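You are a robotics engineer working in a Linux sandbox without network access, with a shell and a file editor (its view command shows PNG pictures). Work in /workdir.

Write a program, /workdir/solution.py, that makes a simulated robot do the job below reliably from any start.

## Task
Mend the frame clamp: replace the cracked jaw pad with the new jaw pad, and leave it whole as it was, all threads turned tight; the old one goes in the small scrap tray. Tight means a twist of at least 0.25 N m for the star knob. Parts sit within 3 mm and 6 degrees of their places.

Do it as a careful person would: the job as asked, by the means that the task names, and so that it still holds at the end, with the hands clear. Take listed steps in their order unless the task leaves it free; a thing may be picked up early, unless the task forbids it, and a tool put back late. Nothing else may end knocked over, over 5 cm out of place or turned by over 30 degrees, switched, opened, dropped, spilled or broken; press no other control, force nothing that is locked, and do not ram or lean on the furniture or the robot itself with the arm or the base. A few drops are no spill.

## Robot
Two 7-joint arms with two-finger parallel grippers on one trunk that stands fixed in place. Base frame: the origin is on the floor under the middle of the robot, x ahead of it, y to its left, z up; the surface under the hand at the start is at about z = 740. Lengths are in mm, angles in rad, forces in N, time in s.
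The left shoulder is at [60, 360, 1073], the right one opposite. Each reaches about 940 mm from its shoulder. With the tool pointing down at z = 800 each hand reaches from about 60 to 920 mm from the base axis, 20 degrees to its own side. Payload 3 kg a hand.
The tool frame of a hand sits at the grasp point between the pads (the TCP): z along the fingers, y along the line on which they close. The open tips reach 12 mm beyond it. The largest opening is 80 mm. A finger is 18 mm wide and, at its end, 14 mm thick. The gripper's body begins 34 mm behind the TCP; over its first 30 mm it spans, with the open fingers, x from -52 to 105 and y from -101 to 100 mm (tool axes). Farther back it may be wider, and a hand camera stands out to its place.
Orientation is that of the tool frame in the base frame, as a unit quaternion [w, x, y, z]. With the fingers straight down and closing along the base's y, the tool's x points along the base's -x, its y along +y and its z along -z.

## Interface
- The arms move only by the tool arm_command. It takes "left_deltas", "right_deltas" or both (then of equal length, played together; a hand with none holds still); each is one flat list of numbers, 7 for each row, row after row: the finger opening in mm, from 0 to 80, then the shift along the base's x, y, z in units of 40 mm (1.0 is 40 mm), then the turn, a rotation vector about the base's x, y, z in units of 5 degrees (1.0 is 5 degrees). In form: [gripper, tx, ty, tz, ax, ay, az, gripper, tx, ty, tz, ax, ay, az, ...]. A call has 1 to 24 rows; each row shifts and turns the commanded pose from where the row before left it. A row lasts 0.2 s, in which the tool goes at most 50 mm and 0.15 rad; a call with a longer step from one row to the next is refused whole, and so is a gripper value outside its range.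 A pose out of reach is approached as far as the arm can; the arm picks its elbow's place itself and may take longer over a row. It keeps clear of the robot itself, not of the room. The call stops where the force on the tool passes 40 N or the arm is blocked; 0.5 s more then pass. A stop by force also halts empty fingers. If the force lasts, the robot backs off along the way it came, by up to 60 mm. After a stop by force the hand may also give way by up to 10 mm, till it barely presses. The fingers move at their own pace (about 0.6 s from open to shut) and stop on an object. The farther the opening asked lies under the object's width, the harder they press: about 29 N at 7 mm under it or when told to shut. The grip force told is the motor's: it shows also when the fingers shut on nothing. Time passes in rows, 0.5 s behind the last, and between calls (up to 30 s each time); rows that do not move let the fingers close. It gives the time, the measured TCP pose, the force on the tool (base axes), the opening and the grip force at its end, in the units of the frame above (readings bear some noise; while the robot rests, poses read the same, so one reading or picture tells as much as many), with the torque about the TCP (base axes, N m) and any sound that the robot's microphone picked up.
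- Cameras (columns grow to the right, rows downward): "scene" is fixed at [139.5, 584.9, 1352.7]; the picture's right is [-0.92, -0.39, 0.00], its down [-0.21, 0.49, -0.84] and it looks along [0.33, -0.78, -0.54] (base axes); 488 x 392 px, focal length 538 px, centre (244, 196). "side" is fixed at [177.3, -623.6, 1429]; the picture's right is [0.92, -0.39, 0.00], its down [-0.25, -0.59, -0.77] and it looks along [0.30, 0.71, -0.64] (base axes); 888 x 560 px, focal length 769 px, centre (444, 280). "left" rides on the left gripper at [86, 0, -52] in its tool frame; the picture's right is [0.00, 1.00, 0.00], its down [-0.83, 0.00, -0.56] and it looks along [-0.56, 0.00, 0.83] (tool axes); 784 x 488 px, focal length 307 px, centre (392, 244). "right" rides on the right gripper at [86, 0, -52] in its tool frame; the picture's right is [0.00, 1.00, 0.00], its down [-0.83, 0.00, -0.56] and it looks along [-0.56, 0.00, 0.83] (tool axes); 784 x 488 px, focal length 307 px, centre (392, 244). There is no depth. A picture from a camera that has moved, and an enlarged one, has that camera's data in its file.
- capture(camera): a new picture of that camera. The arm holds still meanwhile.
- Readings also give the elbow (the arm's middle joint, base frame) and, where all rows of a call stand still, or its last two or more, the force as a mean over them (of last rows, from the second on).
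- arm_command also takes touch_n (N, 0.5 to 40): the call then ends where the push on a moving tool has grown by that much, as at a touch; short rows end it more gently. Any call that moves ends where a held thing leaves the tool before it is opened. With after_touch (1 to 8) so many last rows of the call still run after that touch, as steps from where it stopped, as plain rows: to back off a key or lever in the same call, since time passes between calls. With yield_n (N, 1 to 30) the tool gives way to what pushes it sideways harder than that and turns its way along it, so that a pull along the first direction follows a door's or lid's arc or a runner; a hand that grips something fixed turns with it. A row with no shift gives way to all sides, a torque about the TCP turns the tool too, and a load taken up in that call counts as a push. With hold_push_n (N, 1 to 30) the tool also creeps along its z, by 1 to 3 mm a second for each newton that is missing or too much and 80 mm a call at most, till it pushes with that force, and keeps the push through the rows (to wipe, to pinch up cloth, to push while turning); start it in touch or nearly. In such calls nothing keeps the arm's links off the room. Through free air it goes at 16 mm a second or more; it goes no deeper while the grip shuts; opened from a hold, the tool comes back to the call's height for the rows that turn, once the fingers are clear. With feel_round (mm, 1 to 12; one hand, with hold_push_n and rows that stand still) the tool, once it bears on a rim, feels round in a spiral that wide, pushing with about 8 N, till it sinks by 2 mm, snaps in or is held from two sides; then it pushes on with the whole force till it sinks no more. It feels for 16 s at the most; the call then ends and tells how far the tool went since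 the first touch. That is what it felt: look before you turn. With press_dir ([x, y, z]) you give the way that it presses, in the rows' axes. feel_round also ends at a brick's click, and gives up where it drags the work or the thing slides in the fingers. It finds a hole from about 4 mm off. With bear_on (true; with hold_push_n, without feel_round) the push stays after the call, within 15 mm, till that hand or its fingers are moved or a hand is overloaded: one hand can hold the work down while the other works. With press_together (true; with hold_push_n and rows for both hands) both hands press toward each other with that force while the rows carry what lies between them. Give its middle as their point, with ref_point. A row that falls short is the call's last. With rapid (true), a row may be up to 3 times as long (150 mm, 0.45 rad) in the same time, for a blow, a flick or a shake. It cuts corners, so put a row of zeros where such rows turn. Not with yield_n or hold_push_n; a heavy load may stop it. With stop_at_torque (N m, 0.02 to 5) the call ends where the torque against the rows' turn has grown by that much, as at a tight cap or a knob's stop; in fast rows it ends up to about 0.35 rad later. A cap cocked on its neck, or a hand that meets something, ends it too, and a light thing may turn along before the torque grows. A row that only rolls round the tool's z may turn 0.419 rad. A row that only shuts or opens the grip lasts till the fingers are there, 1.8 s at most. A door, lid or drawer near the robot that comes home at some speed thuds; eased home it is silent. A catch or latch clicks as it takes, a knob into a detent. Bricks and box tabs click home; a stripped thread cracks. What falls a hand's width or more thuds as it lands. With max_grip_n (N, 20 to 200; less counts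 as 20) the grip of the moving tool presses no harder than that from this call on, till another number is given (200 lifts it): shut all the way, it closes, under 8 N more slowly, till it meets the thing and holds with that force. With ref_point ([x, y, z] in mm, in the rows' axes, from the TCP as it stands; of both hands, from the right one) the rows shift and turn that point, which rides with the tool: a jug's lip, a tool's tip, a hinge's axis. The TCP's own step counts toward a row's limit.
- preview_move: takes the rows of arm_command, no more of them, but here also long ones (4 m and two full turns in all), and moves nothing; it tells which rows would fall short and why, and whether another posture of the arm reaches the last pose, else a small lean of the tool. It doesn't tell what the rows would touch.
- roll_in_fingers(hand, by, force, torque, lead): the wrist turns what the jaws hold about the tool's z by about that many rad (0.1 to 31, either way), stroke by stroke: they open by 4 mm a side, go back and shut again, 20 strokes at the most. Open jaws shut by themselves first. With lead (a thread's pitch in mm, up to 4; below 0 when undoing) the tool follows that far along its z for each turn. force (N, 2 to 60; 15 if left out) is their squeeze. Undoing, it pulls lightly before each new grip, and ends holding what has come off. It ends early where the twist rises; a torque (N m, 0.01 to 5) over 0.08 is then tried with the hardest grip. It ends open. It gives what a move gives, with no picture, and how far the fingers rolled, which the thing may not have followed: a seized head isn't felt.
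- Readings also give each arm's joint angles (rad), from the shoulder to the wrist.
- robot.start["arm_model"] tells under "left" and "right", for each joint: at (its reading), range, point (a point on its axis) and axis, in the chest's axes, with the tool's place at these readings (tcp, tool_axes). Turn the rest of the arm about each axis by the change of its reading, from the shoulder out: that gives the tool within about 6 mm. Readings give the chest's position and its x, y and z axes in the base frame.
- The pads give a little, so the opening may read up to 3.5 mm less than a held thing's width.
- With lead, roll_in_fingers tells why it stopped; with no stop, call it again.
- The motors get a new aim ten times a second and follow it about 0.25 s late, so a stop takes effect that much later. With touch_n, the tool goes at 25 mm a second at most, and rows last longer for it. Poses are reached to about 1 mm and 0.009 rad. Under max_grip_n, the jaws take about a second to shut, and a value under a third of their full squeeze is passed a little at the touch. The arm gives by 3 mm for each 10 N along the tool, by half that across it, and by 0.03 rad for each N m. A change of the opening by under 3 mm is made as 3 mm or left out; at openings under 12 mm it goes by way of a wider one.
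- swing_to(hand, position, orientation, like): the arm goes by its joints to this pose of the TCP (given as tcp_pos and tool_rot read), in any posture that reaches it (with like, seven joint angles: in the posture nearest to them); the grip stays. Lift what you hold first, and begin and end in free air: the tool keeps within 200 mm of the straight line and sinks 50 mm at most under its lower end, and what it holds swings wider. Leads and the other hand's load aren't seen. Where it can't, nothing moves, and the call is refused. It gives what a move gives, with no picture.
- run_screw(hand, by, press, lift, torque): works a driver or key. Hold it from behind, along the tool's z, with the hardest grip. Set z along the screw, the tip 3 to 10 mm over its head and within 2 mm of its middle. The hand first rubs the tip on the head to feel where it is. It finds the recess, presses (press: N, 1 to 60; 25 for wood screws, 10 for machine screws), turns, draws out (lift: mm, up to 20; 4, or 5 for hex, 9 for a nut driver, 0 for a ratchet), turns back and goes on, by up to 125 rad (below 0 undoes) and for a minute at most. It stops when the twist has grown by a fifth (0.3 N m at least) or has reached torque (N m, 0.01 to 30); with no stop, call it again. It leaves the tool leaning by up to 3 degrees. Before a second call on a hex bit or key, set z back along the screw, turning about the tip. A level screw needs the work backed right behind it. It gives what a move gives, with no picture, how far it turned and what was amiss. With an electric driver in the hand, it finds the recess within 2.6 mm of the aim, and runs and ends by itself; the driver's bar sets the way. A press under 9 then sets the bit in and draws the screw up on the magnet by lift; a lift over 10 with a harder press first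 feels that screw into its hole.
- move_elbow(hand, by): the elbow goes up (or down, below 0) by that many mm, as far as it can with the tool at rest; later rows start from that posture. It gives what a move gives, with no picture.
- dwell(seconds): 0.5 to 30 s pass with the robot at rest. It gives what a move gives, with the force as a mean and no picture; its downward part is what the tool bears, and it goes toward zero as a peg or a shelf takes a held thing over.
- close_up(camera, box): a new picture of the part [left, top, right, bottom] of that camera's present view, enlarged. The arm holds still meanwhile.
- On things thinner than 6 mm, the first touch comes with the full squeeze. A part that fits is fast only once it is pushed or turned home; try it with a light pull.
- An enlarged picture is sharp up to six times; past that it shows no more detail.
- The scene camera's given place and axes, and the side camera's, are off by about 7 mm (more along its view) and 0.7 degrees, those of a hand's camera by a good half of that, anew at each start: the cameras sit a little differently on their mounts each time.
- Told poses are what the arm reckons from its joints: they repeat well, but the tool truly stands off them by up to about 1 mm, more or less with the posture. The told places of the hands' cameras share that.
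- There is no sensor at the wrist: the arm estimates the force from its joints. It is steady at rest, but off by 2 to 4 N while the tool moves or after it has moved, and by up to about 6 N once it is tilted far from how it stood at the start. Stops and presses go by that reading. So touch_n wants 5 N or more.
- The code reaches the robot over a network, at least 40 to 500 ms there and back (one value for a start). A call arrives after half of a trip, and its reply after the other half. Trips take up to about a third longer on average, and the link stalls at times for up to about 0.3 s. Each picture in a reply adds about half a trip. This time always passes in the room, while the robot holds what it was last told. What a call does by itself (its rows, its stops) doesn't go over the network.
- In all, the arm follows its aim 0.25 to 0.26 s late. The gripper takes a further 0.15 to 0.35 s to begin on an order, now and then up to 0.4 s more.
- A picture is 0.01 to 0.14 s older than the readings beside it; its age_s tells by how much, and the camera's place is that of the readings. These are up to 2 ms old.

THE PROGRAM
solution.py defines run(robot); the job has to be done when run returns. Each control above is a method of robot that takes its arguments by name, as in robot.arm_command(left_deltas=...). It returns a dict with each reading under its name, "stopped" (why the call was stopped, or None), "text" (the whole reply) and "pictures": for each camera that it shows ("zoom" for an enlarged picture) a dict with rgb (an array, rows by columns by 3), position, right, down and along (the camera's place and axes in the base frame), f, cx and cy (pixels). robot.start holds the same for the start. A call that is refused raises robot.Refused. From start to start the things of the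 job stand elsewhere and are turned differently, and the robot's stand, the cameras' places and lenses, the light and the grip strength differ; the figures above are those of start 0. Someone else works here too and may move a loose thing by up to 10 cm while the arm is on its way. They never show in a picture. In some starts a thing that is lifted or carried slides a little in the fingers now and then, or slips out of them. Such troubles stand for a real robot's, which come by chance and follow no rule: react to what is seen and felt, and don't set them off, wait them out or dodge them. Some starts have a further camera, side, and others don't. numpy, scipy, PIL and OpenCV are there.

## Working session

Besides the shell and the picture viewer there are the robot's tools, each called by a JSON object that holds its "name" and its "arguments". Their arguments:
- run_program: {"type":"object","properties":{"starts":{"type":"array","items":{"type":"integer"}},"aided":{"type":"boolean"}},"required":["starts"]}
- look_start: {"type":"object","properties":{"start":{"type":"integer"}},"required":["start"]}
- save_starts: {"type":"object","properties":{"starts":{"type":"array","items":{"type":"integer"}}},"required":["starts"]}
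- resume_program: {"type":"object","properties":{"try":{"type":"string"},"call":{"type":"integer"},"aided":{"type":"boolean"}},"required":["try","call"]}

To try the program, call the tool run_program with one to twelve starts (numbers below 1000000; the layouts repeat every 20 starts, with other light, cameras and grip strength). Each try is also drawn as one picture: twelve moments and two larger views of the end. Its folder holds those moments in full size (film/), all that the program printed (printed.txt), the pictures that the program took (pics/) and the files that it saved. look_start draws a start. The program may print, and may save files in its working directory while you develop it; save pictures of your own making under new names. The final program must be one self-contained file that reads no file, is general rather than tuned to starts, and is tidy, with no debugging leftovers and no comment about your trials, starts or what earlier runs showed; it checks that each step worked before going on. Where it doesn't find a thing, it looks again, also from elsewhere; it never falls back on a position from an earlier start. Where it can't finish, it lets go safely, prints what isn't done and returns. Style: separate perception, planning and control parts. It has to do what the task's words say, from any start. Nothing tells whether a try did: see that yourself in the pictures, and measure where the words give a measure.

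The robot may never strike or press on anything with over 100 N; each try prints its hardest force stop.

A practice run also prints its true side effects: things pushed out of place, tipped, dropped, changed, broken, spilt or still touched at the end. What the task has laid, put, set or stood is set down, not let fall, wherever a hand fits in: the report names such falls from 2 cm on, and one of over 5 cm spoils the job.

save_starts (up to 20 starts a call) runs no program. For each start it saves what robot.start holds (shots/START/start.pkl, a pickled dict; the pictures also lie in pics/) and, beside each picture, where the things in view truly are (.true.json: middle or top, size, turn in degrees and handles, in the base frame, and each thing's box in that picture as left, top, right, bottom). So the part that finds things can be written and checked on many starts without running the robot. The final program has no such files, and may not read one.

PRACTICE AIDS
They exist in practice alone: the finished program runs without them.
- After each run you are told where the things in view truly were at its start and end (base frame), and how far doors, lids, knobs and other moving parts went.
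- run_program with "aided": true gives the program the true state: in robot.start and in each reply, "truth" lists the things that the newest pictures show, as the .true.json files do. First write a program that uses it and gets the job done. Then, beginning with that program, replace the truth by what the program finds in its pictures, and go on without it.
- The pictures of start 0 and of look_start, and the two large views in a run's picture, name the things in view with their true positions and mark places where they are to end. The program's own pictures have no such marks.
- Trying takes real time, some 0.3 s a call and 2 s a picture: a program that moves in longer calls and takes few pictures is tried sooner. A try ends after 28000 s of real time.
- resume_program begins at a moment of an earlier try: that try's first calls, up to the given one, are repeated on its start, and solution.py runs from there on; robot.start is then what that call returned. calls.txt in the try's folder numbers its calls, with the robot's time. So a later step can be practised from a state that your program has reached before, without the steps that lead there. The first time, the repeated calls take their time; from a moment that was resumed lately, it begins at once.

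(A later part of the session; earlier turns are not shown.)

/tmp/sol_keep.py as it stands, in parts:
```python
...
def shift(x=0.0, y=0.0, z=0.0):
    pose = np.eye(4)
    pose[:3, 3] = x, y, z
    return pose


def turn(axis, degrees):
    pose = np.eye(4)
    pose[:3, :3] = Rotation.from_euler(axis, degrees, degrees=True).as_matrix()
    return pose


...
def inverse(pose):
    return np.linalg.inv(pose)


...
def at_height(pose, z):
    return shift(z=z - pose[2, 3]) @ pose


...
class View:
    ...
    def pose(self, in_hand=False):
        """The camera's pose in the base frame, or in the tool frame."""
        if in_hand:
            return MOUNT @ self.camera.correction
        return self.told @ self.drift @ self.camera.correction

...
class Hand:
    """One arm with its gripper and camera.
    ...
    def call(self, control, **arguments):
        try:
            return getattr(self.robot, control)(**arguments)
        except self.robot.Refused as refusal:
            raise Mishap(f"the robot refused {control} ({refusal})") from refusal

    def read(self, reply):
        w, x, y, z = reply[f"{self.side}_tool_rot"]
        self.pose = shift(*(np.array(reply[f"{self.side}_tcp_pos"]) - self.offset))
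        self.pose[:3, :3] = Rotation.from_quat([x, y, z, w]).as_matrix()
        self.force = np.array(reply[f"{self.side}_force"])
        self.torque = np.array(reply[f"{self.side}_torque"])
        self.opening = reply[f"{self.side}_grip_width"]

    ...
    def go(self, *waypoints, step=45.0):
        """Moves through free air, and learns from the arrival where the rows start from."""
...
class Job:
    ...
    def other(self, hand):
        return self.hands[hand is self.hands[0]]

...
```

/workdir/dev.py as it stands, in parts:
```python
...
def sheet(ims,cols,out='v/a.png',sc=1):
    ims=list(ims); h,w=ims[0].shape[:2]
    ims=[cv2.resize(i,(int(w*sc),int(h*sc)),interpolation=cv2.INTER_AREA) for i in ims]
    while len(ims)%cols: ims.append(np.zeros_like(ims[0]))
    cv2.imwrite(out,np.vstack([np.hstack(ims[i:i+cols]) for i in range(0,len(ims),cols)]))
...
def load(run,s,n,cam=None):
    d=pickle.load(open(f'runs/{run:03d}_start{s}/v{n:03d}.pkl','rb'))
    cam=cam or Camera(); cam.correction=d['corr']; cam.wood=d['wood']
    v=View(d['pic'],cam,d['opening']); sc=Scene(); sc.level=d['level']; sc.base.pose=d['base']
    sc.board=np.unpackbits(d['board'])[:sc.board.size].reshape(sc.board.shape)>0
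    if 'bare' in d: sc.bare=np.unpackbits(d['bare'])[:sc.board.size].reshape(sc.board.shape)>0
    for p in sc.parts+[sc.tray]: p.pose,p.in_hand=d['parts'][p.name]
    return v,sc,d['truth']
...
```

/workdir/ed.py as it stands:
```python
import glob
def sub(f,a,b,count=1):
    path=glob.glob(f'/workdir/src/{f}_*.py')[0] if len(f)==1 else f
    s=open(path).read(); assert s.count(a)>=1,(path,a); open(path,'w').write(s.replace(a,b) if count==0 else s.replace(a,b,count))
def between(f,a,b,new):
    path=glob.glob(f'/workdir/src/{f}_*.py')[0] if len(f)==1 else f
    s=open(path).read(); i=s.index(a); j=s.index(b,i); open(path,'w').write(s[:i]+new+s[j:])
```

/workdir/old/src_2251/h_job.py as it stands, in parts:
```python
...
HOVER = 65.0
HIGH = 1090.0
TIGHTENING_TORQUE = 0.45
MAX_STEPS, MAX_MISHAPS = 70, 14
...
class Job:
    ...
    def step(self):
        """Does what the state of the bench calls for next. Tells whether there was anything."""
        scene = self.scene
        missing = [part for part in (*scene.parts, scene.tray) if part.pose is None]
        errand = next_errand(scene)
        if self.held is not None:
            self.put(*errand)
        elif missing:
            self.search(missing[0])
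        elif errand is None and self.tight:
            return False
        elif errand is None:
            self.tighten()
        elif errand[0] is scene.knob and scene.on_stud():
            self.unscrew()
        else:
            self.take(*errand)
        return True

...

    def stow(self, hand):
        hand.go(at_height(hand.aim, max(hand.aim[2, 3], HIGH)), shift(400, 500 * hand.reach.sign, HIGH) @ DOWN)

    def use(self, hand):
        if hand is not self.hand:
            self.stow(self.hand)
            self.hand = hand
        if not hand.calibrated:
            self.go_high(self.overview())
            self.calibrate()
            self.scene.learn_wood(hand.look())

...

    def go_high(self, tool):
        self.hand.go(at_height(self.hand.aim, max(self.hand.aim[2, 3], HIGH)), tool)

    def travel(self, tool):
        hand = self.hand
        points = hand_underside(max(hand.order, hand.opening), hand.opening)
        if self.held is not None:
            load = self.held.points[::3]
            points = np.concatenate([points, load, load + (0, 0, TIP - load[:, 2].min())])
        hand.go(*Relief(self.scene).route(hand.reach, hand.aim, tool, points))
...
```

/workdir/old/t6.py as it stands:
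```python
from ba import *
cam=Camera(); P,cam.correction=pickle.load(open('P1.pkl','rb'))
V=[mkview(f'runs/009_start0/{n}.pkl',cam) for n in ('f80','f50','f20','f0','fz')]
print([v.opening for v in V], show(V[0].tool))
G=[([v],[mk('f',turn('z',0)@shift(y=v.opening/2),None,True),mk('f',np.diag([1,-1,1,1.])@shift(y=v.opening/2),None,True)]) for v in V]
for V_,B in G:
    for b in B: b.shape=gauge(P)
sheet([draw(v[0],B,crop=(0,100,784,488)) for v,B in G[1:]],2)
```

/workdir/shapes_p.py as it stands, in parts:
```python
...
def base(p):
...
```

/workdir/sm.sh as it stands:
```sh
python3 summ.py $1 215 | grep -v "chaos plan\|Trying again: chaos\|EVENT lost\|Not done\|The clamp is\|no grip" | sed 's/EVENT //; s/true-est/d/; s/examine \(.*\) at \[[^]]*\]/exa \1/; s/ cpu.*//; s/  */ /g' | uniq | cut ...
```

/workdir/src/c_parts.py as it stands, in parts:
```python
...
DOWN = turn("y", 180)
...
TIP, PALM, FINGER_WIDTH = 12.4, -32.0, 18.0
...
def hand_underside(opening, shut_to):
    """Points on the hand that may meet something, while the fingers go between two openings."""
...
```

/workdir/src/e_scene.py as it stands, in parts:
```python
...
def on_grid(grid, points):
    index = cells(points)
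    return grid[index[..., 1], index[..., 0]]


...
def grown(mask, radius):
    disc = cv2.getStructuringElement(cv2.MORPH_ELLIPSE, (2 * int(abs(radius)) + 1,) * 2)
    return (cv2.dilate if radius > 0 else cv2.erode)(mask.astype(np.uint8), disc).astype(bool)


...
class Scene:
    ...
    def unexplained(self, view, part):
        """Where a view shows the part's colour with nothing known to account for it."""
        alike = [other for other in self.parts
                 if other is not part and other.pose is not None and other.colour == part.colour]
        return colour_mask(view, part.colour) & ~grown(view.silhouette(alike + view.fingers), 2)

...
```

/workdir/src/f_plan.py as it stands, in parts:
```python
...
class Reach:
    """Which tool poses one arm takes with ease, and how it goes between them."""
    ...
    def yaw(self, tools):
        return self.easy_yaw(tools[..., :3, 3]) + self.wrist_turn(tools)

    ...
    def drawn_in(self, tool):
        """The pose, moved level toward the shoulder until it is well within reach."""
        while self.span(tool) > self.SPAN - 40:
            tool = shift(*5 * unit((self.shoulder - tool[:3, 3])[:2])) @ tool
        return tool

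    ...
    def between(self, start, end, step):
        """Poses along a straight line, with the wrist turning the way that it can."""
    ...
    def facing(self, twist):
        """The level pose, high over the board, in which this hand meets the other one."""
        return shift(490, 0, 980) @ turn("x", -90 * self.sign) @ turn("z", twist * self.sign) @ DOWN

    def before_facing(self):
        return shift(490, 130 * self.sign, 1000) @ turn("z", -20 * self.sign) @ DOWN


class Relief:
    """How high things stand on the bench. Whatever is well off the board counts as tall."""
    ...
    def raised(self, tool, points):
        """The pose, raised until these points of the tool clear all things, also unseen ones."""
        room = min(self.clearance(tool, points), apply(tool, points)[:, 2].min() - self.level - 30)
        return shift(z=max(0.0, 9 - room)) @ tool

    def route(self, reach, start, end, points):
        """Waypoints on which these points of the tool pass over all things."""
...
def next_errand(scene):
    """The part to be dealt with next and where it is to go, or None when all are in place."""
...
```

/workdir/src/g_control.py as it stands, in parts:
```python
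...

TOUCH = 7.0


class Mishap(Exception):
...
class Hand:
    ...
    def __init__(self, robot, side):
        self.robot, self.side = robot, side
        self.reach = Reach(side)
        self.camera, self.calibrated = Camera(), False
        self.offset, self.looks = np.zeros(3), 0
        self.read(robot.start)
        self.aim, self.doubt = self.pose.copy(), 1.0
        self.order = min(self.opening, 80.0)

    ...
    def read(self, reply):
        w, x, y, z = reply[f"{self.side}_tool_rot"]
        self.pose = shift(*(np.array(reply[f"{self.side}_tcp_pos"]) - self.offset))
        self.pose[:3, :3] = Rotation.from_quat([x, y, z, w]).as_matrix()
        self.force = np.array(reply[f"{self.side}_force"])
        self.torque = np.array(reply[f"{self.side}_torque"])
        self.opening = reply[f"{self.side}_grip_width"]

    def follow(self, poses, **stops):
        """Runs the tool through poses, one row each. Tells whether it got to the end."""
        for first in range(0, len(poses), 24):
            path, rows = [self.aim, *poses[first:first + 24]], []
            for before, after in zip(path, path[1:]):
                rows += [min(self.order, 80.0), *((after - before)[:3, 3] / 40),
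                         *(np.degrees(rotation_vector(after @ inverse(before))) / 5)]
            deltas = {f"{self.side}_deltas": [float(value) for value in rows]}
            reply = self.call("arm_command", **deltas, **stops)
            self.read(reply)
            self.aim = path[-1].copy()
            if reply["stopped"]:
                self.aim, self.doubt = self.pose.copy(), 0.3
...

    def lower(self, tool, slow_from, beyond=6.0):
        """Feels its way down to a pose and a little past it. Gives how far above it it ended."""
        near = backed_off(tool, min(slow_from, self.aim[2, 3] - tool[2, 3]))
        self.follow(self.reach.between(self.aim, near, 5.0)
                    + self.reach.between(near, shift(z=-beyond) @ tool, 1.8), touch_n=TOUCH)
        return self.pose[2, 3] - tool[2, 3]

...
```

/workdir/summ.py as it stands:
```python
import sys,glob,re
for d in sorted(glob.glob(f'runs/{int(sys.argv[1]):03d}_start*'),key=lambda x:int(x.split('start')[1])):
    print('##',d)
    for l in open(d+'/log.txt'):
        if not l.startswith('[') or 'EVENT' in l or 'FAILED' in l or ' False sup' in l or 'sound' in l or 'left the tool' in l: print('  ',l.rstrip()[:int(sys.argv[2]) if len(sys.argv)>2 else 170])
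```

```bash
cd /workdir && cat > /tmp/a.py <<'E'
from dev import *
v,sc,tr=load(31,31,33)
p=sc.old_pad; print(p.pose,p.in_hand)
tool=v.tool; start=shift(z=37.6)@tool
p.pose=inverse(tool)@p.pose; p.in_hand=True
end=shift(621.85,-84.68,844)@turn('z',-45)@DOWN
R=Reach('left'); rel=Relief(sc)
points=hand_underside(38.2,38.2); load_=p.points[::3]
points=np.concatenate([points,load_,load_+(0,0,TIP-load_[:,2].min())])
print(start[:3,3],R.yaw(start))
for w in rel.route(R,start,end,points): print(w[:3,3])
print([round(rel.raised(t,points)[2,3]) for t in R.between(start,end,8)])
print(rel.heights.max(), on_grid(rel.heights,sc.base.pose[:3,3]))
E
PYTHONPATH=. python3 /tmp/a.py; sed -n 118,140p runs/031_start31/calls.txt; grep -n "v33\|v32" runs/031_start31/log.txt | cut -c1-200
```

```text
118 194.6 s close_up
119 196.2 s arm_command
120 199.8 s arm_command
121 200.8 s arm_command
122 202.0 s arm_command
123 202.1 s close_up
124 203.6 s arm_command
125 203.7 s close_up
126 204.8 s arm_command
127 208.7 s arm_command
128 209.9 s arm_command
129 210.0 s close_up
130 212.3 s arm_command
131 214.1 s arm_command
132 215.5 s arm_command
133 217.2 s arm_command
134 218.6 s arm_command
135 219.7 s arm_command
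136 219.8 s close_up
137 221.6 s arm_command
138 225.1 s arm_command
139 226.3 s arm_command
140 227.5 s arm_command
61:[204]   v32 base 0.67 [589.33 119.61 748.9 ] 89.82
62:[204]   v32 confirm cracked jaw pad True sup [0.84] like 0.93 [589.44 169.48 783.91] yaw 89.8 lean 0.0 | true-est [0.56 1.52 0.09] yaw -90.0 tilt 0
65:[210]   v33 held cracked jaw pad sup [0.76] w 38.2 change [ 0.88 -0.1   0.57] rot [ 0.15 -0.47 -0.04] [589.3  170.37 783.34] yaw 89.6 lean 0.5 | true-est [0.7  0.63 0.66] yaw -90.0 tilt 0Traceback (most recent call last):
  File "/tmp/a.py", line 1, in <module>
    from dev import *
  File "/workdir/dev.py", line 1, in <module>
    import pickle,numpy as np,cv2,sys,glob,os,time,json
ModuleNotFoundError: No module named 'cv2'
```

```bash
cd /workdir && PYTHONPATH=.:$PYTHONPATH python3 /tmp/a.py
```

```text
[[  0.    -1.     0.   589.44]
 [  1.     0.     0.   169.48]
 [ -0.     0.     1.   768.91]
 [  0.     0.     0.     1.  ]] False
[589.4  169.89 832.67] -90.49093151345267
[589.4  169.89 886.32]
[621.85 -84.68 886.32]
[621.85 -84.68 844.  ]
[833, 852, 886, 886, 862, 862, 868, 868, 886, 870, 852, 852, 868, 868, 852, 838, 839, 839, 839, 840, 840, 840, 841, 841, 841, 842, 842, 842, 843, 843, 843, 844, 844]
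1019.8974020055288 834.8980712890625
```

```bash
cd /workdir && cat > solution.py <<'E'
def run(robot):
    s=robot.start
    print([s[k] for k in ('stopped','time_s','left_tcp_pos','left_tool_rot','left_force','left_joint angles')])
E
```

```text
(no output)
```

{"name": "resume_program", "arguments": {"try": "031_start31", "call": 133}}

```text
start 31: the program ran to its end; ended at 217 s after 0 calls; force stops 0; side effects: clamp pad old is still touched; picture: runs/034_start31/film.png
truly, at the start (base frame, mm): new jaw pad middle [511.0, 212.0, 764.0], turned 77.0 degrees; clamp upper jaw middle [590.0, 133.0, 810.0], turned -90.0 degrees; thrust washer middle [590.0, 119.0, 822.0], turned -90.0 degrees; star knob middle [588.0, 119.0, 839.0], turned -90.0 degrees; cracked jaw pad middle [590.0, 170.0, 784.0], turned -90.0 degrees; clamp scrap top [620.0, -85.0, 753.0], turned -90.0 degrees; small scrap tray middle [620.0, -85.0, 763.0], turned -90.0 degrees; clamp lower jaw middle [590.0, 97.0, 792.0], turned -90.0 degrees; frame clamp kit board middle [545.0, 120.0, 751.0], turned -90.0 degrees; frame clamp leaflet middle [857.0, 135.0, 873.0], turned -86.0 degrees; folded green t-shirt middle [774.0, -394.0, 769.0], turned -89.0 degrees; folded green t-shirt middle [791.0, -389.0, 749.0], turned -91.0 degrees
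truly, at the end (base frame, mm): new jaw pad middle [511.0, 212.0, 764.0], turned 77.0 degrees; clamp upper jaw middle [600.0, 299.0, 758.0], turned -90.0 degrees; thrust washer middle [521.0, -2.0, 752.0], turned -90.0 degrees; star knob middle [480.0, 118.0, 763.0], turned -33.0 degrees; cracked jaw pad middle [620.0, -79.0, 824.0], turned -45.0 degrees; clamp scrap top [620.0, -85.0, 753.0], turned -90.0 degrees; small scrap tray middle [620.0, -85.0, 763.0], turned -90.0 degrees; clamp lower jaw middle [590.0, 98.0, 792.0], turned -90.0 degrees; frame clamp kit board middle [545.0, 120.0, 751.0], turned -90.0 degrees; frame clamp leaflet middle [857.0, 135.0, 873.0], turned -86.0 degrees; folded green t-shirt middle [774.0, -394.0, 769.0], turned -89.0 degrees; folded green t-shirt middle [791.0, -389.0, 749.0], turned -91.0 degrees
[None, 217.2, [621.3, -80.6, 833.1], [-0.005, 0.382, 0.924, 0.0], [-1.5, -0.3, -0.9], [0.522, 0.813, 0.178, 1.485, -0.168, 0.866, -0.028]]
```

{"name": "resume_program", "arguments": {"try": "031_start31", "call": 130}}

```text
start 31: the program ran to its end; ended at 212 s after 0 calls; force stops 0; side effects: clamp pad old is still touched; picture: runs/035_start31/film.png
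truly, at the start (base frame, mm): new jaw pad middle [511.0, 212.0, 764.0], turned 77.0 degrees; clamp upper jaw middle [590.0, 133.0, 810.0], turned -90.0 degrees; thrust washer middle [590.0, 119.0, 822.0], turned -90.0 degrees; star knob middle [588.0, 119.0, 839.0], turned -90.0 degrees; cracked jaw pad middle [590.0, 170.0, 784.0], turned -90.0 degrees; clamp scrap top [620.0, -85.0, 753.0], turned -90.0 degrees; small scrap tray middle [620.0, -85.0, 763.0], turned -90.0 degrees; clamp lower jaw middle [590.0, 97.0, 792.0], turned -90.0 degrees; frame clamp kit board middle [545.0, 120.0, 751.0], turned -90.0 degrees; frame clamp leaflet middle [857.0, 135.0, 873.0], turned -86.0 degrees; folded green t-shirt middle [774.0, -394.0, 769.0], turned -89.0 degrees; folded green t-shirt middle [791.0, -389.0, 749.0], turned -91.0 degrees
truly, at the end (base frame, mm): new jaw pad middle [511.0, 212.0, 764.0], turned 77.0 degrees; clamp upper jaw middle [600.0, 299.0, 758.0], turned -90.0 degrees; thrust washer middle [521.0, -2.0, 752.0], turned -90.0 degrees; star knob middle [480.0, 118.0, 763.0], turned -33.0 degrees; cracked jaw pad middle [589.0, 170.0, 821.0], turned -90.0 degrees; clamp scrap top [620.0, -85.0, 753.0], turned -90.0 degrees; clamp lower jaw middle [590.0, 98.0, 792.0], turned -90.0 degrees; frame clamp kit board middle [545.0, 120.0, 751.0], turned -90.0 degrees; frame clamp leaflet middle [857.0, 135.0, 873.0], turned -86.0 degrees; small scrap tray middle [620.0, -85.0, 763.0], turned -90.0 degrees
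[None, 212.3, [589.2, 168.9, 832.4], [0.0, 0.71, 0.704, 0.0], [-1.9, -0.6, -1.0], [0.065, 0.445, 0.271, 2.168, -0.222, 0.553, -1.08]]
```

```bash
cd /workdir && cat > solution.py <<'E'
def run(robot):
    s=robot.start
    print([s[k] for k in ('stopped','time_s','left_tcp_pos','left_tool_rot','left_force','left_joint angles','left_elbow','right_joint angles','right_elbow')])
    robot.dwell(seconds=0.5)
E
grep -n "leant" runs/031_start22/log.txt | cut -c100-420
```

```text
ow 9 (left arm was blocked (forearm on somethin the left forearm leant on something, up to 17 N | stops so far: 1
row 2 (left arm was blocked; the commanded pose  the left forearm leant on something, up to 81 N | hardest press of base, trunk or arm so far: 43 N | stops so far: 2
ow 2 (left arm was blocked (forearm on somethin the left forearm leant on something, up to 34 N | hardest press of base, trunk or arm so far: 43 N | stops so far: 3
08, -0.16] stop=row 15 (right force on the tool changed by as mu the left forearm leant on something, up to 8 N | hardest press of base, trunk or arm so far: 43 N | stops so far: 3
```

{"name": "resume_program", "arguments": {"try": "031_start22", "call": 261}}

```text
start 22: the program ran to its end; ended at 475 s after 1 calls; force stops 0; side effects: clamp knob is still touched; picture: runs/036_start22/film.png
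truly, at the start (base frame, mm): new jaw pad middle [497.0, 148.0, 764.0], turned 159.0 degrees; clamp upper jaw middle [590.0, -67.0, 810.0], turned -90.0 degrees; thrust washer middle [590.0, -81.0, 822.0], turned -90.0 degrees; star knob middle [589.0, -81.0, 839.0], turned -90.0 degrees; cracked jaw pad middle [590.0, -30.0, 784.0], turned -90.0 degrees; clamp scrap top [620.0, -285.0, 753.0], turned -90.0 degrees; green crew t-shirt middle [744.0, 459.0, 797.0], its own corners (two of the hem, then the upper outer ends) [[652.0, 495.0, 746.0], [691.0, 465.0, 745.0], [636.0, 370.0, 754.0], [655.0, 430.0, 745.0]], the middle of its top edge [782.0, 454.0, 841.0], 11% lying open; small scrap tray middle [620.0, -285.0, 763.0], turned -90.0 degrees; shirt basket middle [740.0, 460.0, 762.0], turned 90.0 degrees; clamp lower jaw middle [590.0, -103.0, 792.0], turned -90.0 degrees; frame clamp kit board middle [545.0, -80.0, 751.0], turned -90.0 degrees
truly, at the end (base frame, mm): new jaw pad middle [590.0, -28.0, 784.0], turned 90.0 degrees; clamp upper jaw middle [590.0, -65.0, 810.0], turned -90.0 degrees; thrust washer middle [590.0, -80.0, 822.0], turned -121.0 degrees; star knob middle [489.0, 0.0, 977.0], turned 2.0 degrees; cracked jaw pad middle [619.0, -284.0, 768.0], turned -30.0 degrees; clamp scrap top [620.0, -285.0, 753.0], turned -90.0 degrees; clamp lower jaw middle [590.0, -102.0, 792.0], turned -90.0 degrees; frame clamp kit board middle [545.0, -80.0, 751.0], turned -90.0 degrees; small scrap tray middle [620.0, -285.0, 763.0], turned -90.0 degrees; frame clamp leaflet middle [882.0, -111.0, 873.0], turned -87.0 degrees
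['stopped in row 9 (left hand): the arm was blocked (forearm on something outside); the commanded pose is now the measured one', 473.5, [489.7, 74.3, 979.7], [0.499, 0.503, -0.499, 0.5], [2.2, 3.3, -2.9], [1.918, -1.48, -1.707, 2.555, 0.487, 0.278, 1.005], [244.0, 628.7, 1090.0], [0.187, 0.239, 0.192, 2.374, 1.822, 1.29, -0.747], [208.0, -316.1, 1360.9]]
```

View /workdir/runs/036_start22/film.png

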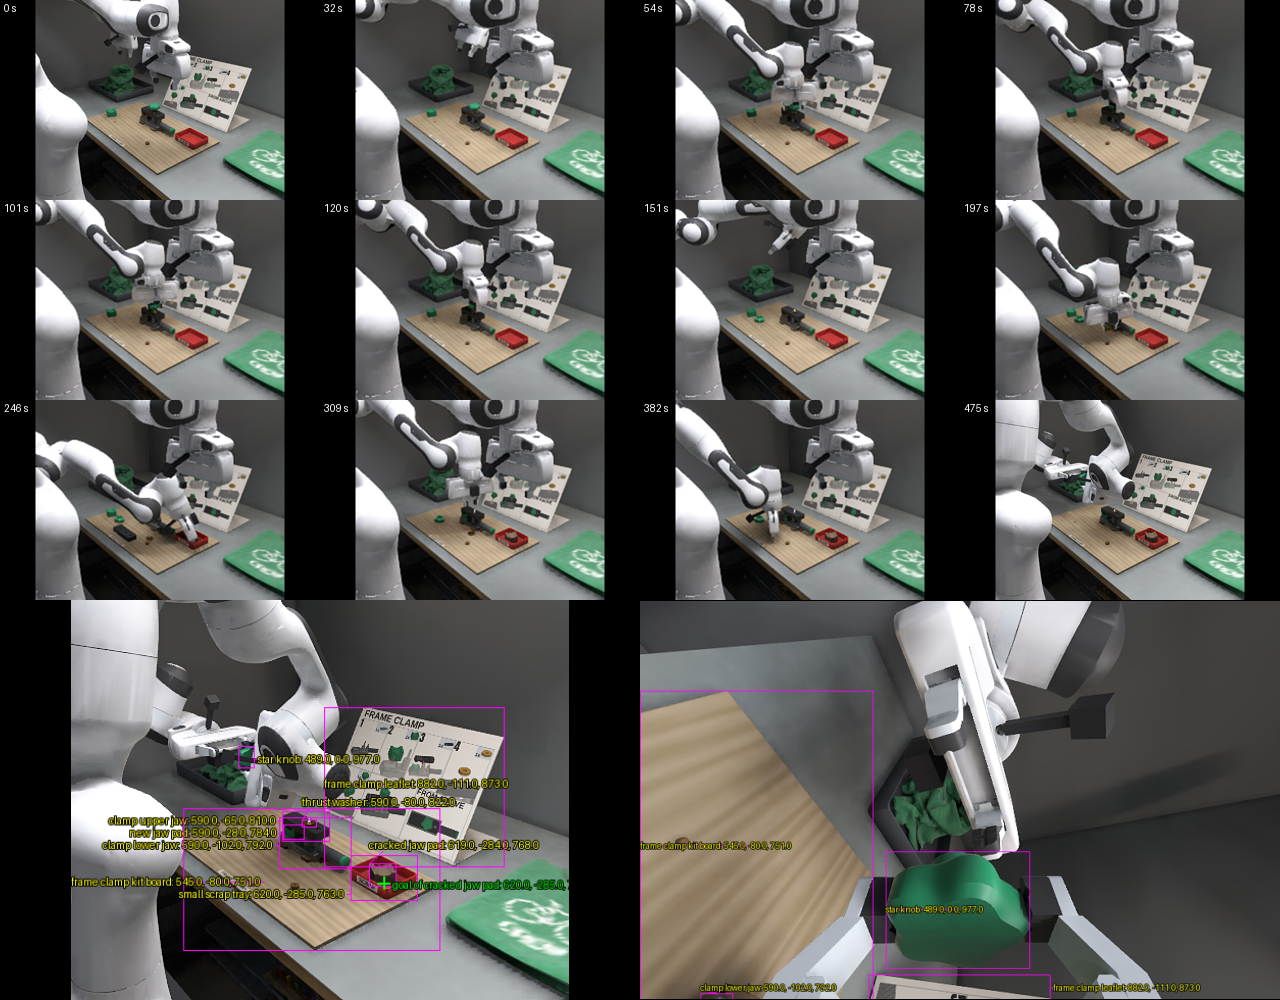

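```bash
cd /workdir && cat > solution.py <<'E'
import numpy as np
def run(robot):
    s=robot.start
    def sh(t,s): print(t,[s[k] for k in ('stopped','time_s','left_tcp_pos','left_tool_rot','left_joint angles','left_elbow')])
    sh('start',s)
    dz=(1090-s['left_tcp_pos'][2])/40/3
    print(robot.preview_move(left_deltas=[80,0,0,dz,0,0,0]*3)['text'][:500])
    for i in range(3): sh(i,robot.arm_command(left_deltas=[80,0,0,dz,0,0,0]))
    sh('elbow',robot.move_elbow(hand='left',by=300))
    r=robot.swing_to(hand='left',position=[480,280,1090],orientation=[0,0,1,0],like=[0.1,-0.15,0.05,2.2,0,1.1,0.15]); sh('swing',r); print(r['text'][-300:])
E
```

```text
(no output)
```

{"name": "resume_program", "arguments": {"try": "031_start22", "call": 94}}

```text
start 22: the program crashed; ended at 148 s after 2 calls; force stops 0; side effects: none; picture: runs/037_start22/film.png
truly, at the start (base frame, mm): new jaw pad middle [497.0, 148.0, 764.0], turned 159.0 degrees; clamp upper jaw middle [590.0, -67.0, 810.0], turned -90.0 degrees; thrust washer middle [590.0, -81.0, 822.0], turned -90.0 degrees; star knob middle [589.0, -81.0, 839.0], turned -90.0 degrees; cracked jaw pad middle [590.0, -30.0, 784.0], turned -90.0 degrees; clamp scrap top [620.0, -285.0, 753.0], turned -90.0 degrees; green crew t-shirt middle [744.0, 459.0, 797.0], its own corners (two of the hem, then the upper outer ends) [[652.0, 495.0, 746.0], [691.0, 465.0, 745.0], [636.0, 370.0, 754.0], [655.0, 430.0, 745.0]], the middle of its top edge [782.0, 454.0, 841.0], 11% lying open; small scrap tray middle [620.0, -285.0, 763.0], turned -90.0 degrees; shirt basket middle [740.0, 460.0, 762.0], turned 90.0 degrees; clamp lower jaw middle [590.0, -103.0, 792.0], turned -90.0 degrees; frame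 clamp kit board middle [545.0, -80.0, 751.0], turned -90.0 degrees
truly, at the end (base frame, mm): new jaw pad middle [497.0, 148.0, 764.0], turned 159.0 degrees; clamp upper jaw middle [590.0, -66.0, 810.0], turned -90.0 degrees; thrust washer middle [590.0, -80.0, 822.0], turned -90.0 degrees; star knob middle [493.0, 62.0, 765.0], turned -144.0 degrees; cracked jaw pad middle [590.0, -29.0, 784.0], turned -90.0 degrees; clamp scrap top [620.0, -285.0, 753.0], turned -90.0 degrees; clamp lower jaw middle [590.0, -102.0, 792.0], turned -90.0 degrees; frame clamp kit board middle [545.0, -80.0, 751.0], turned -90.0 degrees; frame clamp leaflet middle [882.0, -111.0, 873.0], turned -87.0 degrees; small scrap tray middle [620.0, -285.0, 763.0], turned -90.0 degrees
start [None, 147.6, [568.3, 29.4, 918.7], [-0.357, 0.344, 0.857, 0.143], [0.483, 0.941, 0.234, 1.03, -0.253, 1.977, -0.066], [318.9, 202.1, 1193.9]]
left hand would fall short: row 3 (row 3: the arm is stretched; short by 9.0 mm and 0.0 rad; no clear posture reaches the last pose from here; it does with the tool turned by [-0.07, -0.454, -0.262] rad about the base axes)
Traceback (most recent call last):
  File "solution.py", line 8, in run
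    for i in range(3): sh(i,robot.arm_command(left_deltas=[80,0,0,dz,0,0,0]))
                            ~~~~~~~~~~~~~~~~~^^^^^^^^^^^^^^^^^^^^^^^^^^^^^^^
Refused: row 1 steps farther than a row can; nothing moved
```

```bash
cd /workdir && cat > solution.py <<'E'
import numpy as np
def run(robot):
    s=robot.start
    def sh(t,s): print(t,[s[k] for k in ('stopped','time_s','left_tcp_pos','left_tool_rot','left_joint angles','left_elbow')])
    sh('start',s)
    sh('elbow',robot.move_elbow(hand='left',by=300))
    sh('elbow',robot.move_elbow(hand='left',by=300))
    r=robot.swing_to(hand='left',position=[480,280,1090],orientation=[0,0,1,0],like=[0.1,-0.15,0.05,2.2,0,1.1,0.15]); sh('swing',r); print(r['text'][-200:])
E
```

```text
(no output)
```

{"name": "resume_program", "arguments": {"try": "031_start22", "call": 99}}

```text
start 22: the program ran to its end; ended at 159 s after 3 calls; force stops 0; side effects: none; picture: runs/038_start22/film.png
truly, at the start (base frame, mm): new jaw pad middle [497.0, 148.0, 764.0], turned 159.0 degrees; clamp upper jaw middle [590.0, -67.0, 810.0], turned -90.0 degrees; thrust washer middle [590.0, -81.0, 822.0], turned -90.0 degrees; star knob middle [589.0, -81.0, 839.0], turned -90.0 degrees; cracked jaw pad middle [590.0, -30.0, 784.0], turned -90.0 degrees; clamp scrap top [620.0, -285.0, 753.0], turned -90.0 degrees; green crew t-shirt middle [744.0, 459.0, 797.0], its own corners (two of the hem, then the upper outer ends) [[652.0, 495.0, 746.0], [691.0, 465.0, 745.0], [636.0, 370.0, 754.0], [655.0, 430.0, 745.0]], the middle of its top edge [782.0, 454.0, 841.0], 11% lying open; small scrap tray middle [620.0, -285.0, 763.0], turned -90.0 degrees; shirt basket middle [740.0, 460.0, 762.0], turned 90.0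 degrees; clamp lower jaw middle [590.0, -103.0, 792.0], turned -90.0 degrees; frame clamp kit board middle [545.0, -80.0, 751.0], turned -90.0 degrees
truly, at the end (base frame, mm): new jaw pad middle [497.0, 148.0, 764.0], turned 159.0 degrees; clamp upper jaw middle [590.0, -66.0, 810.0], turned -90.0 degrees; thrust washer middle [590.0, -80.0, 822.0], turned -90.0 degrees; star knob middle [493.0, 62.0, 765.0], turned -144.0 degrees; cracked jaw pad middle [590.0, -29.0, 784.0], turned -90.0 degrees; clamp scrap top [620.0, -285.0, 753.0], turned -90.0 degrees; green crew t-shirt middle [744.0, 459.0, 797.0], its own corners (two of the hem, then the upper outer ends) [[652.0, 495.0, 746.0], [691.0, 465.0, 745.0], [636.0, 370.0, 754.0], [655.0, 430.0, 745.0]], the middle of its top edge [782.0, 454.0, 841.0], 11% lying open
start [None, 154.0, [567.2, -45.8, 1089.6], [-0.242, 0.001, 0.97, -0.001], [0.597, 0.642, -0.021, 1.065, 0.283, 1.845, 0.593], [272.0, 217.7, 1277.0]]
elbow [None, 154.9, [567.2, -45.7, 1089.6], [-0.241, 0.002, 0.971, 0.0], [0.597, 0.642, -0.021, 1.065, 0.283, 1.843, 0.592], [272.0, 217.7, 1277.0]]
elbow [None, 155.8, [567.2, -45.7, 1089.5], [-0.241, 0.002, 0.971, 0.0], [0.597, 0.642, -0.021, 1.065, 0.283, 1.843, 0.592], [272.0, 217.7, 1277.0]]
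swing [None, 158.8, [479.7, 279.4, 1090.5], [0.001, 0.001, 1.0, 0.0], [0.194, -0.38, -0.003, 2.421, -0.002, 1.1, 0.188], [19.8, 368.1, 1396.9]]
592, -0.22, 2.578, -0.134, 1.148, -0.274]
right_elbow: [-50.9, -361.9, 1380.1]
chest position: [-0.1, -0.2, 1073.2]
chest axes: [[1.0, 0.0001, 0.0001], [-0.0001, 1.0, 0.0002], [-0.0001, -0.0002, 1.0]]
```

```bash
cd /workdir && cat src/[a-g]_*.py > solution.py && cat >> solution.py <<'E'

def run(robot):
    H=[Hand(robot,s) for s in('left','right')]
    def sh(t,h):
        r=robot.dwell(seconds=0.5); print(t,np.round(r[h.side+'_joint angles'],1).tolist(),np.round(r[h.side+'_elbow']).tolist())
    for h in H: h.go(shift(400, 500*h.reach.sign,1090)@DOWN)
    for h in H:
        for tw in (0,30,60,90):
            try:
                h.go(h.reach.before_facing()); sh(f'{h.side} before',h)
                f=h.reach.facing(tw)
                h.go(f@shift(z=-70),step=25); sh(f'  {tw} near',h)
                h.go(f,step=25); sh(f'  {tw} at',h)
                robot.move_elbow(hand=h.side,by=300); sh(f'  {tw} up',h)
                h.go(f@shift(z=-100),step=12); sh(f'  {tw} back',h)
            except Mishap as e: print(e)
        h.go(h.reach.before_facing(),shift(400, 500*h.reach.sign,1090)@DOWN); sh('stow',h)
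E
```

```text
(no output)
```

{"name": "run_program", "arguments": {"starts": [22], "aided": true}}

```text
start 22: the program ran to its end; ended at 158 s after 88 calls; force stops 0; side effects: none; picture: runs/039_start22/film.png
truly, at the start (base frame, mm): new jaw pad middle [497.0, 148.0, 764.0], turned 159.0 degrees; clamp upper jaw middle [590.0, -67.0, 810.0], turned -90.0 degrees; thrust washer middle [590.0, -81.0, 822.0], turned -90.0 degrees; star knob middle [589.0, -81.0, 839.0], turned -90.0 degrees; cracked jaw pad middle [590.0, -30.0, 784.0], turned -90.0 degrees; clamp scrap top [620.0, -285.0, 753.0], turned -90.0 degrees; green crew t-shirt middle [744.0, 459.0, 797.0], its own corners (two of the hem, then the upper outer ends) [[652.0, 495.0, 746.0], [691.0, 465.0, 745.0], [636.0, 370.0, 754.0], [655.0, 430.0, 745.0]], the middle of its top edge [782.0, 454.0, 841.0], 11% lying open; small scrap tray middle [620.0, -285.0, 763.0], turned -90.0 degrees; shirt basket middle [740.0, 460.0, 762.0], turned 90.0 degrees; clamp lower jaw middle [590.0, -103.0, 792.0], turned -90.0 degrees; frame clamp kit board middle [545.0, -80.0, 751.0], turned -90.0 degrees
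truly, at the end (base frame, mm): new jaw pad middle [497.0, 148.0, 764.0], turned 159.0 degrees; clamp upper jaw middle [590.0, -67.0, 810.0], turned -90.0 degrees; thrust washer middle [590.0, -81.0, 822.0], turned -90.0 degrees; star knob middle [589.0, -81.0, 839.0], turned -90.0 degrees; cracked jaw pad middle [590.0, -30.0, 784.0], turned -90.0 degrees; clamp scrap top [620.0, -285.0, 753.0], turned -90.0 degrees
 2.4, 1.7, 1.4, -0.6] [209.0, 340.0, 1363.0]
  30 at [0.1, 0.3, 0.2, 2.4, 1.9, 1.3, -0.6] [219.0, 319.0, 1356.0]
  30 up [0.1, 0.3, 0.2, 2.4, 1.9, 1.3, -0.6] [219.0, 319.0, 1356.0]
  30 back [-0.0, 0.2, 0.1, 2.5, 1.7, 1.5, -0.6] [207.0, 349.0, 1364.0]
left before [0.2, -0.1, 0.3, 2.4, 0.0, 0.9, 0.1] [105.0, 327.0, 1395.0]
  60 near [-0.0, 0.2, 0.2, 2.4, 1.7, 1.4, -0.1] [211.0, 343.0, 1362.0]
  60 at [0.1, 0.3, 0.3, 2.4, 1.9, 1.3, -0.1] [221.0, 323.0, 1355.0]
  60 up [0.1, 0.3, 0.3, 2.4, 1.9, 1.3, -0.1] [221.0, 323.0, 1355.0]
  60 back [-0.1, 0.2, 0.2, 2.5, 1.7, 1.5, -0.1] [208.0, 352.0, 1364.0]
left before [0.2, -0.1, 0.3, 2.4, 0.0, 0.9, 0.1] [105.0, 327.0, 1395.0]
  90 near [-0.0, 0.2, 0.3, 2.4, 1.7, 1.4, 0.5] [210.0, 346.0, 1362.0]
  90 at [0.0, 0.3, 0.3, 2.4, 1.9, 1.3, 0.5] [221.0, 325.0, 1355.0]
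  90 up [0.0, 0.3, 0.3, 2.4, 1.9, 1.3, 0.5] [221.0, 325.0, 1355.0]
  90 back [-0.1, 0.2, 0.2, 2.5, 1.7, 1.5, 0.5] [208.0, 354.0, 1364.0]
stow [-0.2, -0.6, -0.2, 2.6, -0.1, 1.1, -0.3] [-49.0, 356.0, 1381.0]
right before [0.2, -0.1, 0.3, 2.4, 0.0, 0.9, 0.1] [105.0, -328.0, 1395.0]
  0 near [0.1, 0.2, 0.1, 2.4, 1.7, 1.5, -1.1] [209.0, -334.0, 1363.0]
  0 at [0.2, 0.3, 0.2, 2.4, 1.9, 1.4, -1.1] [216.0, -313.0, 1356.0]
  0 up [0.2, 0.3, 0.2, 2.4, 1.9, 1.4, -1.1] [216.0, -313.0, 1356.0]
  0 back [0.1, 0.2, 0.1, 2.5, 1.7, 1.5, -1.1] [207.0, -344.0, 1364.0]
right before [0.2, -0.1, 0.3, 2.4, 0.0, 0.9, 0.1] [104.0, -328.0, 1395.0]
  30 near [0.0, 0.2, 0.2, 2.4, 1.7, 1.4, -0.6] [209.0, -340.0, 1363.0]
  30 at [0.1, 0.3, 0.3, 2.4, 1.9, 1.3, -0.6] [219.0, -319.0, 1356.0]
  30 up [0.1, 0.3, 0.3, 2.4, 1.9, 1.3, -0.6] [219.0, -319.0, 1356.0]
  30 back [-0.0, 0.2, 0.1, 2.5, 1.7, 1.5, -0.6] [208.0, -349.0, 1364.0]
right before [0.2, -0.1, 0.3, 2.4, 0.0, 0.9, 0.1] [105.0, -327.0, 1395.0]
  60 near [-0.0, 0.2, 0.2, 2.4, 1.7, 1.4, -0.1] [211.0, -344.0, 1362.0]
  60 at [0.1, 0.3, 0.3, 2.4, 1.9, 1.3, -0.1] [221.0, -324.0, 1355.0]
  60 up [0.1, 0.3, 0.3, 2.4, 1.9, 1.3, -0.1] [221.0, -324.0, 1355.0]
  60 back [-0.1, 0.2, 0.2, 2.5, 1.7, 1.5, -0.1] [208.0, -353.0, 1364.0]
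right before [0.2, -0.1, 0.3, 2.4, 0.0, 0.9, 0.1] [104.0, -327.0, 1395.0]
  90 near [-0.1, 0.2, 0.3, 2.4, 1.7, 1.4, 0.5] [210.0, -346.0, 1363.0]
  90 at [0.0, 0.3, 0.3, 2.4, 1.9, 1.3, 0.5] [221.0, -326.0, 1355.0]
  90 up [0.0, 0.3, 0.3, 2.4, 1.9, 1.3, 0.5] [221.0, -326.0, 1355.0]
  90 back [-0.1, 0.2, 0.2, 2.5, 1.7, 1.5, 0.5] [208.0, -355.0, 1364.0]
stow [-0.2, -0.6, -0.2, 2.6, -0.1, 1.1, -0.3] [-49.0, -355.0, 1381.0]
```

```bash
cd /workdir && cat > /tmp/e1.py <<'E'
from ed import *
sub('g','''        self.offset, self.looks = np.zeros(3), 0
        self.read(robot.start)
''','''        self.offset, self.looks = np.zeros(3), 0
        self.read(robot.start)
        self.easy_joints = self.joints
''')
sub('g','''        self.opening = reply[f"{self.side}_grip_width"]
''','''        self.opening = reply[f"{self.side}_grip_width"]
        self.joints = [float(angle) for angle in reply[f"{self.side}_joint angles"]]

    def elbow_has_strayed(self):
        return abs(self.joints[2] - self.easy_joints[2]) > 0.8

    def swing_elbow_back(self):
        """Brings the arm back to its easy posture, with the tool ending where it is."""
        x, y, z, w = Rotation.from_matrix(self.aim[:3, :3]).as_quat().tolist()
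        self.read(self.call("swing_to", hand=self.side, orientation=[w, x, y, z],
                            position=(self.aim[:3, 3] + self.offset).tolist(),
                            like=self.easy_joints))
        self.aim, self.doubt = self.pose.copy(), 0.3
''')
sub('h','''        errand = next_errand(scene)
        if self.held is not None:
''','''        errand = next_errand(scene)
        self.mind_elbow()
        if self.held is not None:
''')
sub('h','''    def stow(self, hand):
        hand.go(at_height(hand.aim, max(hand.aim[2, 3], HIGH)),
                shift(400, 500 * hand.reach.sign, HIGH) @ DOWN)
''','''    def mind_elbow(self):
        """An elbow that has strayed outward could meet the room, so it is swung back."""
        hand = self.hand
        if hand.elbow_has_strayed():
            hand.go_high(shift(480, 100 * hand.reach.sign, HIGH) @ DOWN)
            with contextlib.suppress(Mishap):
                hand.swing_elbow_back()
''')
sub('h','''    def go_high(self, tool):
        hand = self.hand
        height = max(hand.aim[2, 3], HIGH)
        hand.go(at_height(hand.aim, height), at_height(tool, height), tool)

''','')
sub('g','''    def lower(self, tool''','''    def go_high(self, tool):
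        """Goes to a pose by way of a height at which nothing is in the way."""
        height = max(self.aim[2, 3], HIGH)
        self.go(*(self.reach.drawn_in(at_height(pose, height)) for pose in (self.aim, tool)), tool)

    def stow(self):
        self.go_high(shift(400, 500 * self.reach.sign, HIGH) @ DOWN)

    def lower(self, tool''')
sub('g','TOUCH = 7.0\n','TOUCH = 7.0\nHIGH = 1090.0\n')
sub('h','HIGH = 1090.0\n','')
s=open('src/h_job.py').read()
s=s.replace('self.stow(self.hand)','self.hand.stow()').replace('self.stow(self.other(hand))','self.other(hand).stow()').replace('self.stow(hand)','hand.stow()')
open('src/h_job.py','w').write(s)
E
PYTHONPATH=.:$PYTHONPATH python3 /tmp/e1.py; grep -n "go_high" src/h_job.py; cat t6.py; ./sm.sh 031 170 | sed -n '/start29/,/start30/p' | head -50
```

```text
83:            hand.go_high(shift(480, 100 * hand.reach.sign, HIGH) @ DOWN)
92:            self.go_high(self.overview())
130:        self.go_high(self.overview())
134:            self.go_high(self.overview(forward, sideways))
137:            self.go_high(self.overview())
143:                (hand.go if views else self.go_high)(hand.reach.drawn_in(tool))
177:                self.go_high(lookout)
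184:            self.go_high(self.overview(forward, sideways))
615:        self.go_high(self.overview())
from dev import *
def test(run,s,n0,name,count=4):
    cam=Camera(); L=[load(run,s,n,cam) for n in range(n0,n0+count)]
    views=[l[0] for l in L]; sc=L[-1][1]; tr=L[-1][2]
    p=getattr(sc,name); t=[x for k,x in tr.items() if p.name in k][0]
    wide=load(run,s,n0-1,cam)[0]; p.pose=None; p.last_place=np.array(t['centre'])
    place=sc.likely_places(wide,p)[0]
    t0=time.time(); r=sc.examine(views,p,place)
    f=sc.best_fit(views,p,[p.pose],FLAT_SLACK) if r else None
    print(run,s,n0,name,r,f'{time.time()-t0:.0f}s',*(() if not r else ('err',np.array(t['centre'])-p.middle,'yaw %.0f'%heading(p.pose),t['yaw'],'lean %.0f'%lean(p.pose),t['tilt'],'sup %.2f'%f.support)))
if __name__=='__main__':
    for a in [(23,8,26,'washer'),(23,8,41,'old_pad'),(23,8,68,'jaw'),(23,8,74,'jaw'),(23,8,92,'jaw')]: test(*a)
## runs/031_start29
 [201] chaos drop upper jaw at [488.87 122.88 913.34] tilt 30
 [205] landed clamp upper jaw [575.0, 52.0, 771.0] t90 yaw -122.0
 [221] v31-34 exa upper jaw False None
 [267] v35-38 exa upper jaw False None
 [317] v40-43 exa upper jaw False None
 [365] v44-47 exa upper jaw False None
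 [416] v49-52 exa upper jaw False None
 [463] v53-56 exa upper jaw True [492.42 83.81 765.81] yaw -89.6 lean 143.4 | d [ 82.58 -31.81 5.19] yaw -122.0 tilt 90
 [463] drag left [490.62 120.54 811.89] tilt 0 way [ 33.65 125.57 0. ]
 [519] v58-61 exa cracked jaw pad True [491.72 119.57 785.65] yaw 90.2 lean 0.2 | d [-0.72 -0.57 -1.65] yaw -90.0 tilt 0
 [519] drag left [491.67 119.58 813.01] tilt 0 way [ 33.65 125.57 0. ]
 [575] v63-66 exa cracked jaw pad True [491.87 119.46 786.06] yaw -89.9 lean 0.3 | d [-0.87 -0.46 -2.06] yaw -90.0 tilt 0
 [575] drag left [491.8 119.45 813.42] tilt 0 way [ 33.65 125.57 0. ]
 [631] v68-71 exa cracked jaw pad True [492.13 121.02 785.57] yaw -89.8 lean 0.4 | d [-1.13 -0.02 -1.57] yaw -90.0 tilt 0
 [631] drag left [492.06 120.94 812.93] tilt 0 way [ 33.65 125.57 0. ]
 [688] v73-76 exa cracked jaw pad True [491.75 121.21 785.54] yaw -89.6 lean 0.3 | d [-0.75 -0.21 -1.54] yaw -90.0 tilt 0
 [688] drag left [491.8 121.18 812.9 ] tilt 0 way [ 33.65 125.57 0. ]
 [743] v78-81 exa cracked jaw pad True [491.88 121.03 785.09] yaw -89.6 lean 0.3 | d [-0.88 -0.03 -1.09] yaw -90.0 tilt 0
 [743] drag left [491.83 120.98 812.45] tilt 0 way [ 33.65 125.57 0. ]
 [799] v83-86 exa cracked jaw pad True [491.89 120.91 785.27] yaw -89.8 lean 0.3 | d [-0.89 0.09 -1.27] yaw -90.0 tilt 0
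 [799] drag left [491.85 120.84 812.63] tilt 0 way [ 33.65 125.57 0. ]
 Stopping: no hand can take the cracked jaw pad where it lies.
## runs/031_start30
```

```bash
cd /workdir && python3 - <<'E'
s=open('src/h_job.py').read().split('\n')
for i,l in enumerate(s):
    if 'self.go_high' in l:
        s[i]=l.replace('self.go_high','hand.go_high' if i+1 in (92,130,134,137,143) else 'self.hand.go_high')
open('src/h_job.py','w').write('\n'.join(s))
E
grep -n "exa\|== search" runs/031_start29/log.txt | cut -c1-130 | head; cat > /tmp/a.py <<'E'
from dev import *
ims=[]
for n in (30,31,32,33,34,35):
    v,sc,tr=load(31,29,n); sc.jaw.pose=None
    im=v.rgb[:,:,::-1].copy(); m=sc.unexplained(v,sc.jaw); e=m&~grown(m,-1); im[e]=(255,0,255); cv2.putText(im,str(n),(3,20),0,0.7,(0,255,255),2); ims.append(cv2.resize(im,(784,488)))
sheet(ims,3,sc=0.62)
E
PYTHONPATH=.:$PYTHONPATH python3 /tmp/a.py
```

```text
2:[28] == search new jaw pad (after call 17)
4:[36] == search scrap tray (after call 21)
60:[206] == search upper jaw (after call 124)
61:[221] EVENT v31-34 examine upper jaw at [569.08  24.94 758.54] False None cpu 112.8
62:[267] EVENT v35-38 examine upper jaw at [491.14 -14.06 758.54] False None cpu 103.0
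63:[317] EVENT v40-43 examine upper jaw at [489.78 -32.94 758.54] False None cpu 98.6
64:[365] EVENT v44-47 examine upper jaw at [568.87  21.45 758.54] False None cpu 105.4
65:[416] EVENT v49-52 examine upper jaw at [490.63  -0.3  758.54] False None cpu 97.9
66:[463] EVENT v53-56 examine upper jaw at [494.27  89.62 758.54] True [492.42  83.81 765.81] yaw -89.6 lean 143.4 | true-est [ 82
74:[505] == search cracked jaw pad (after call 187)
```

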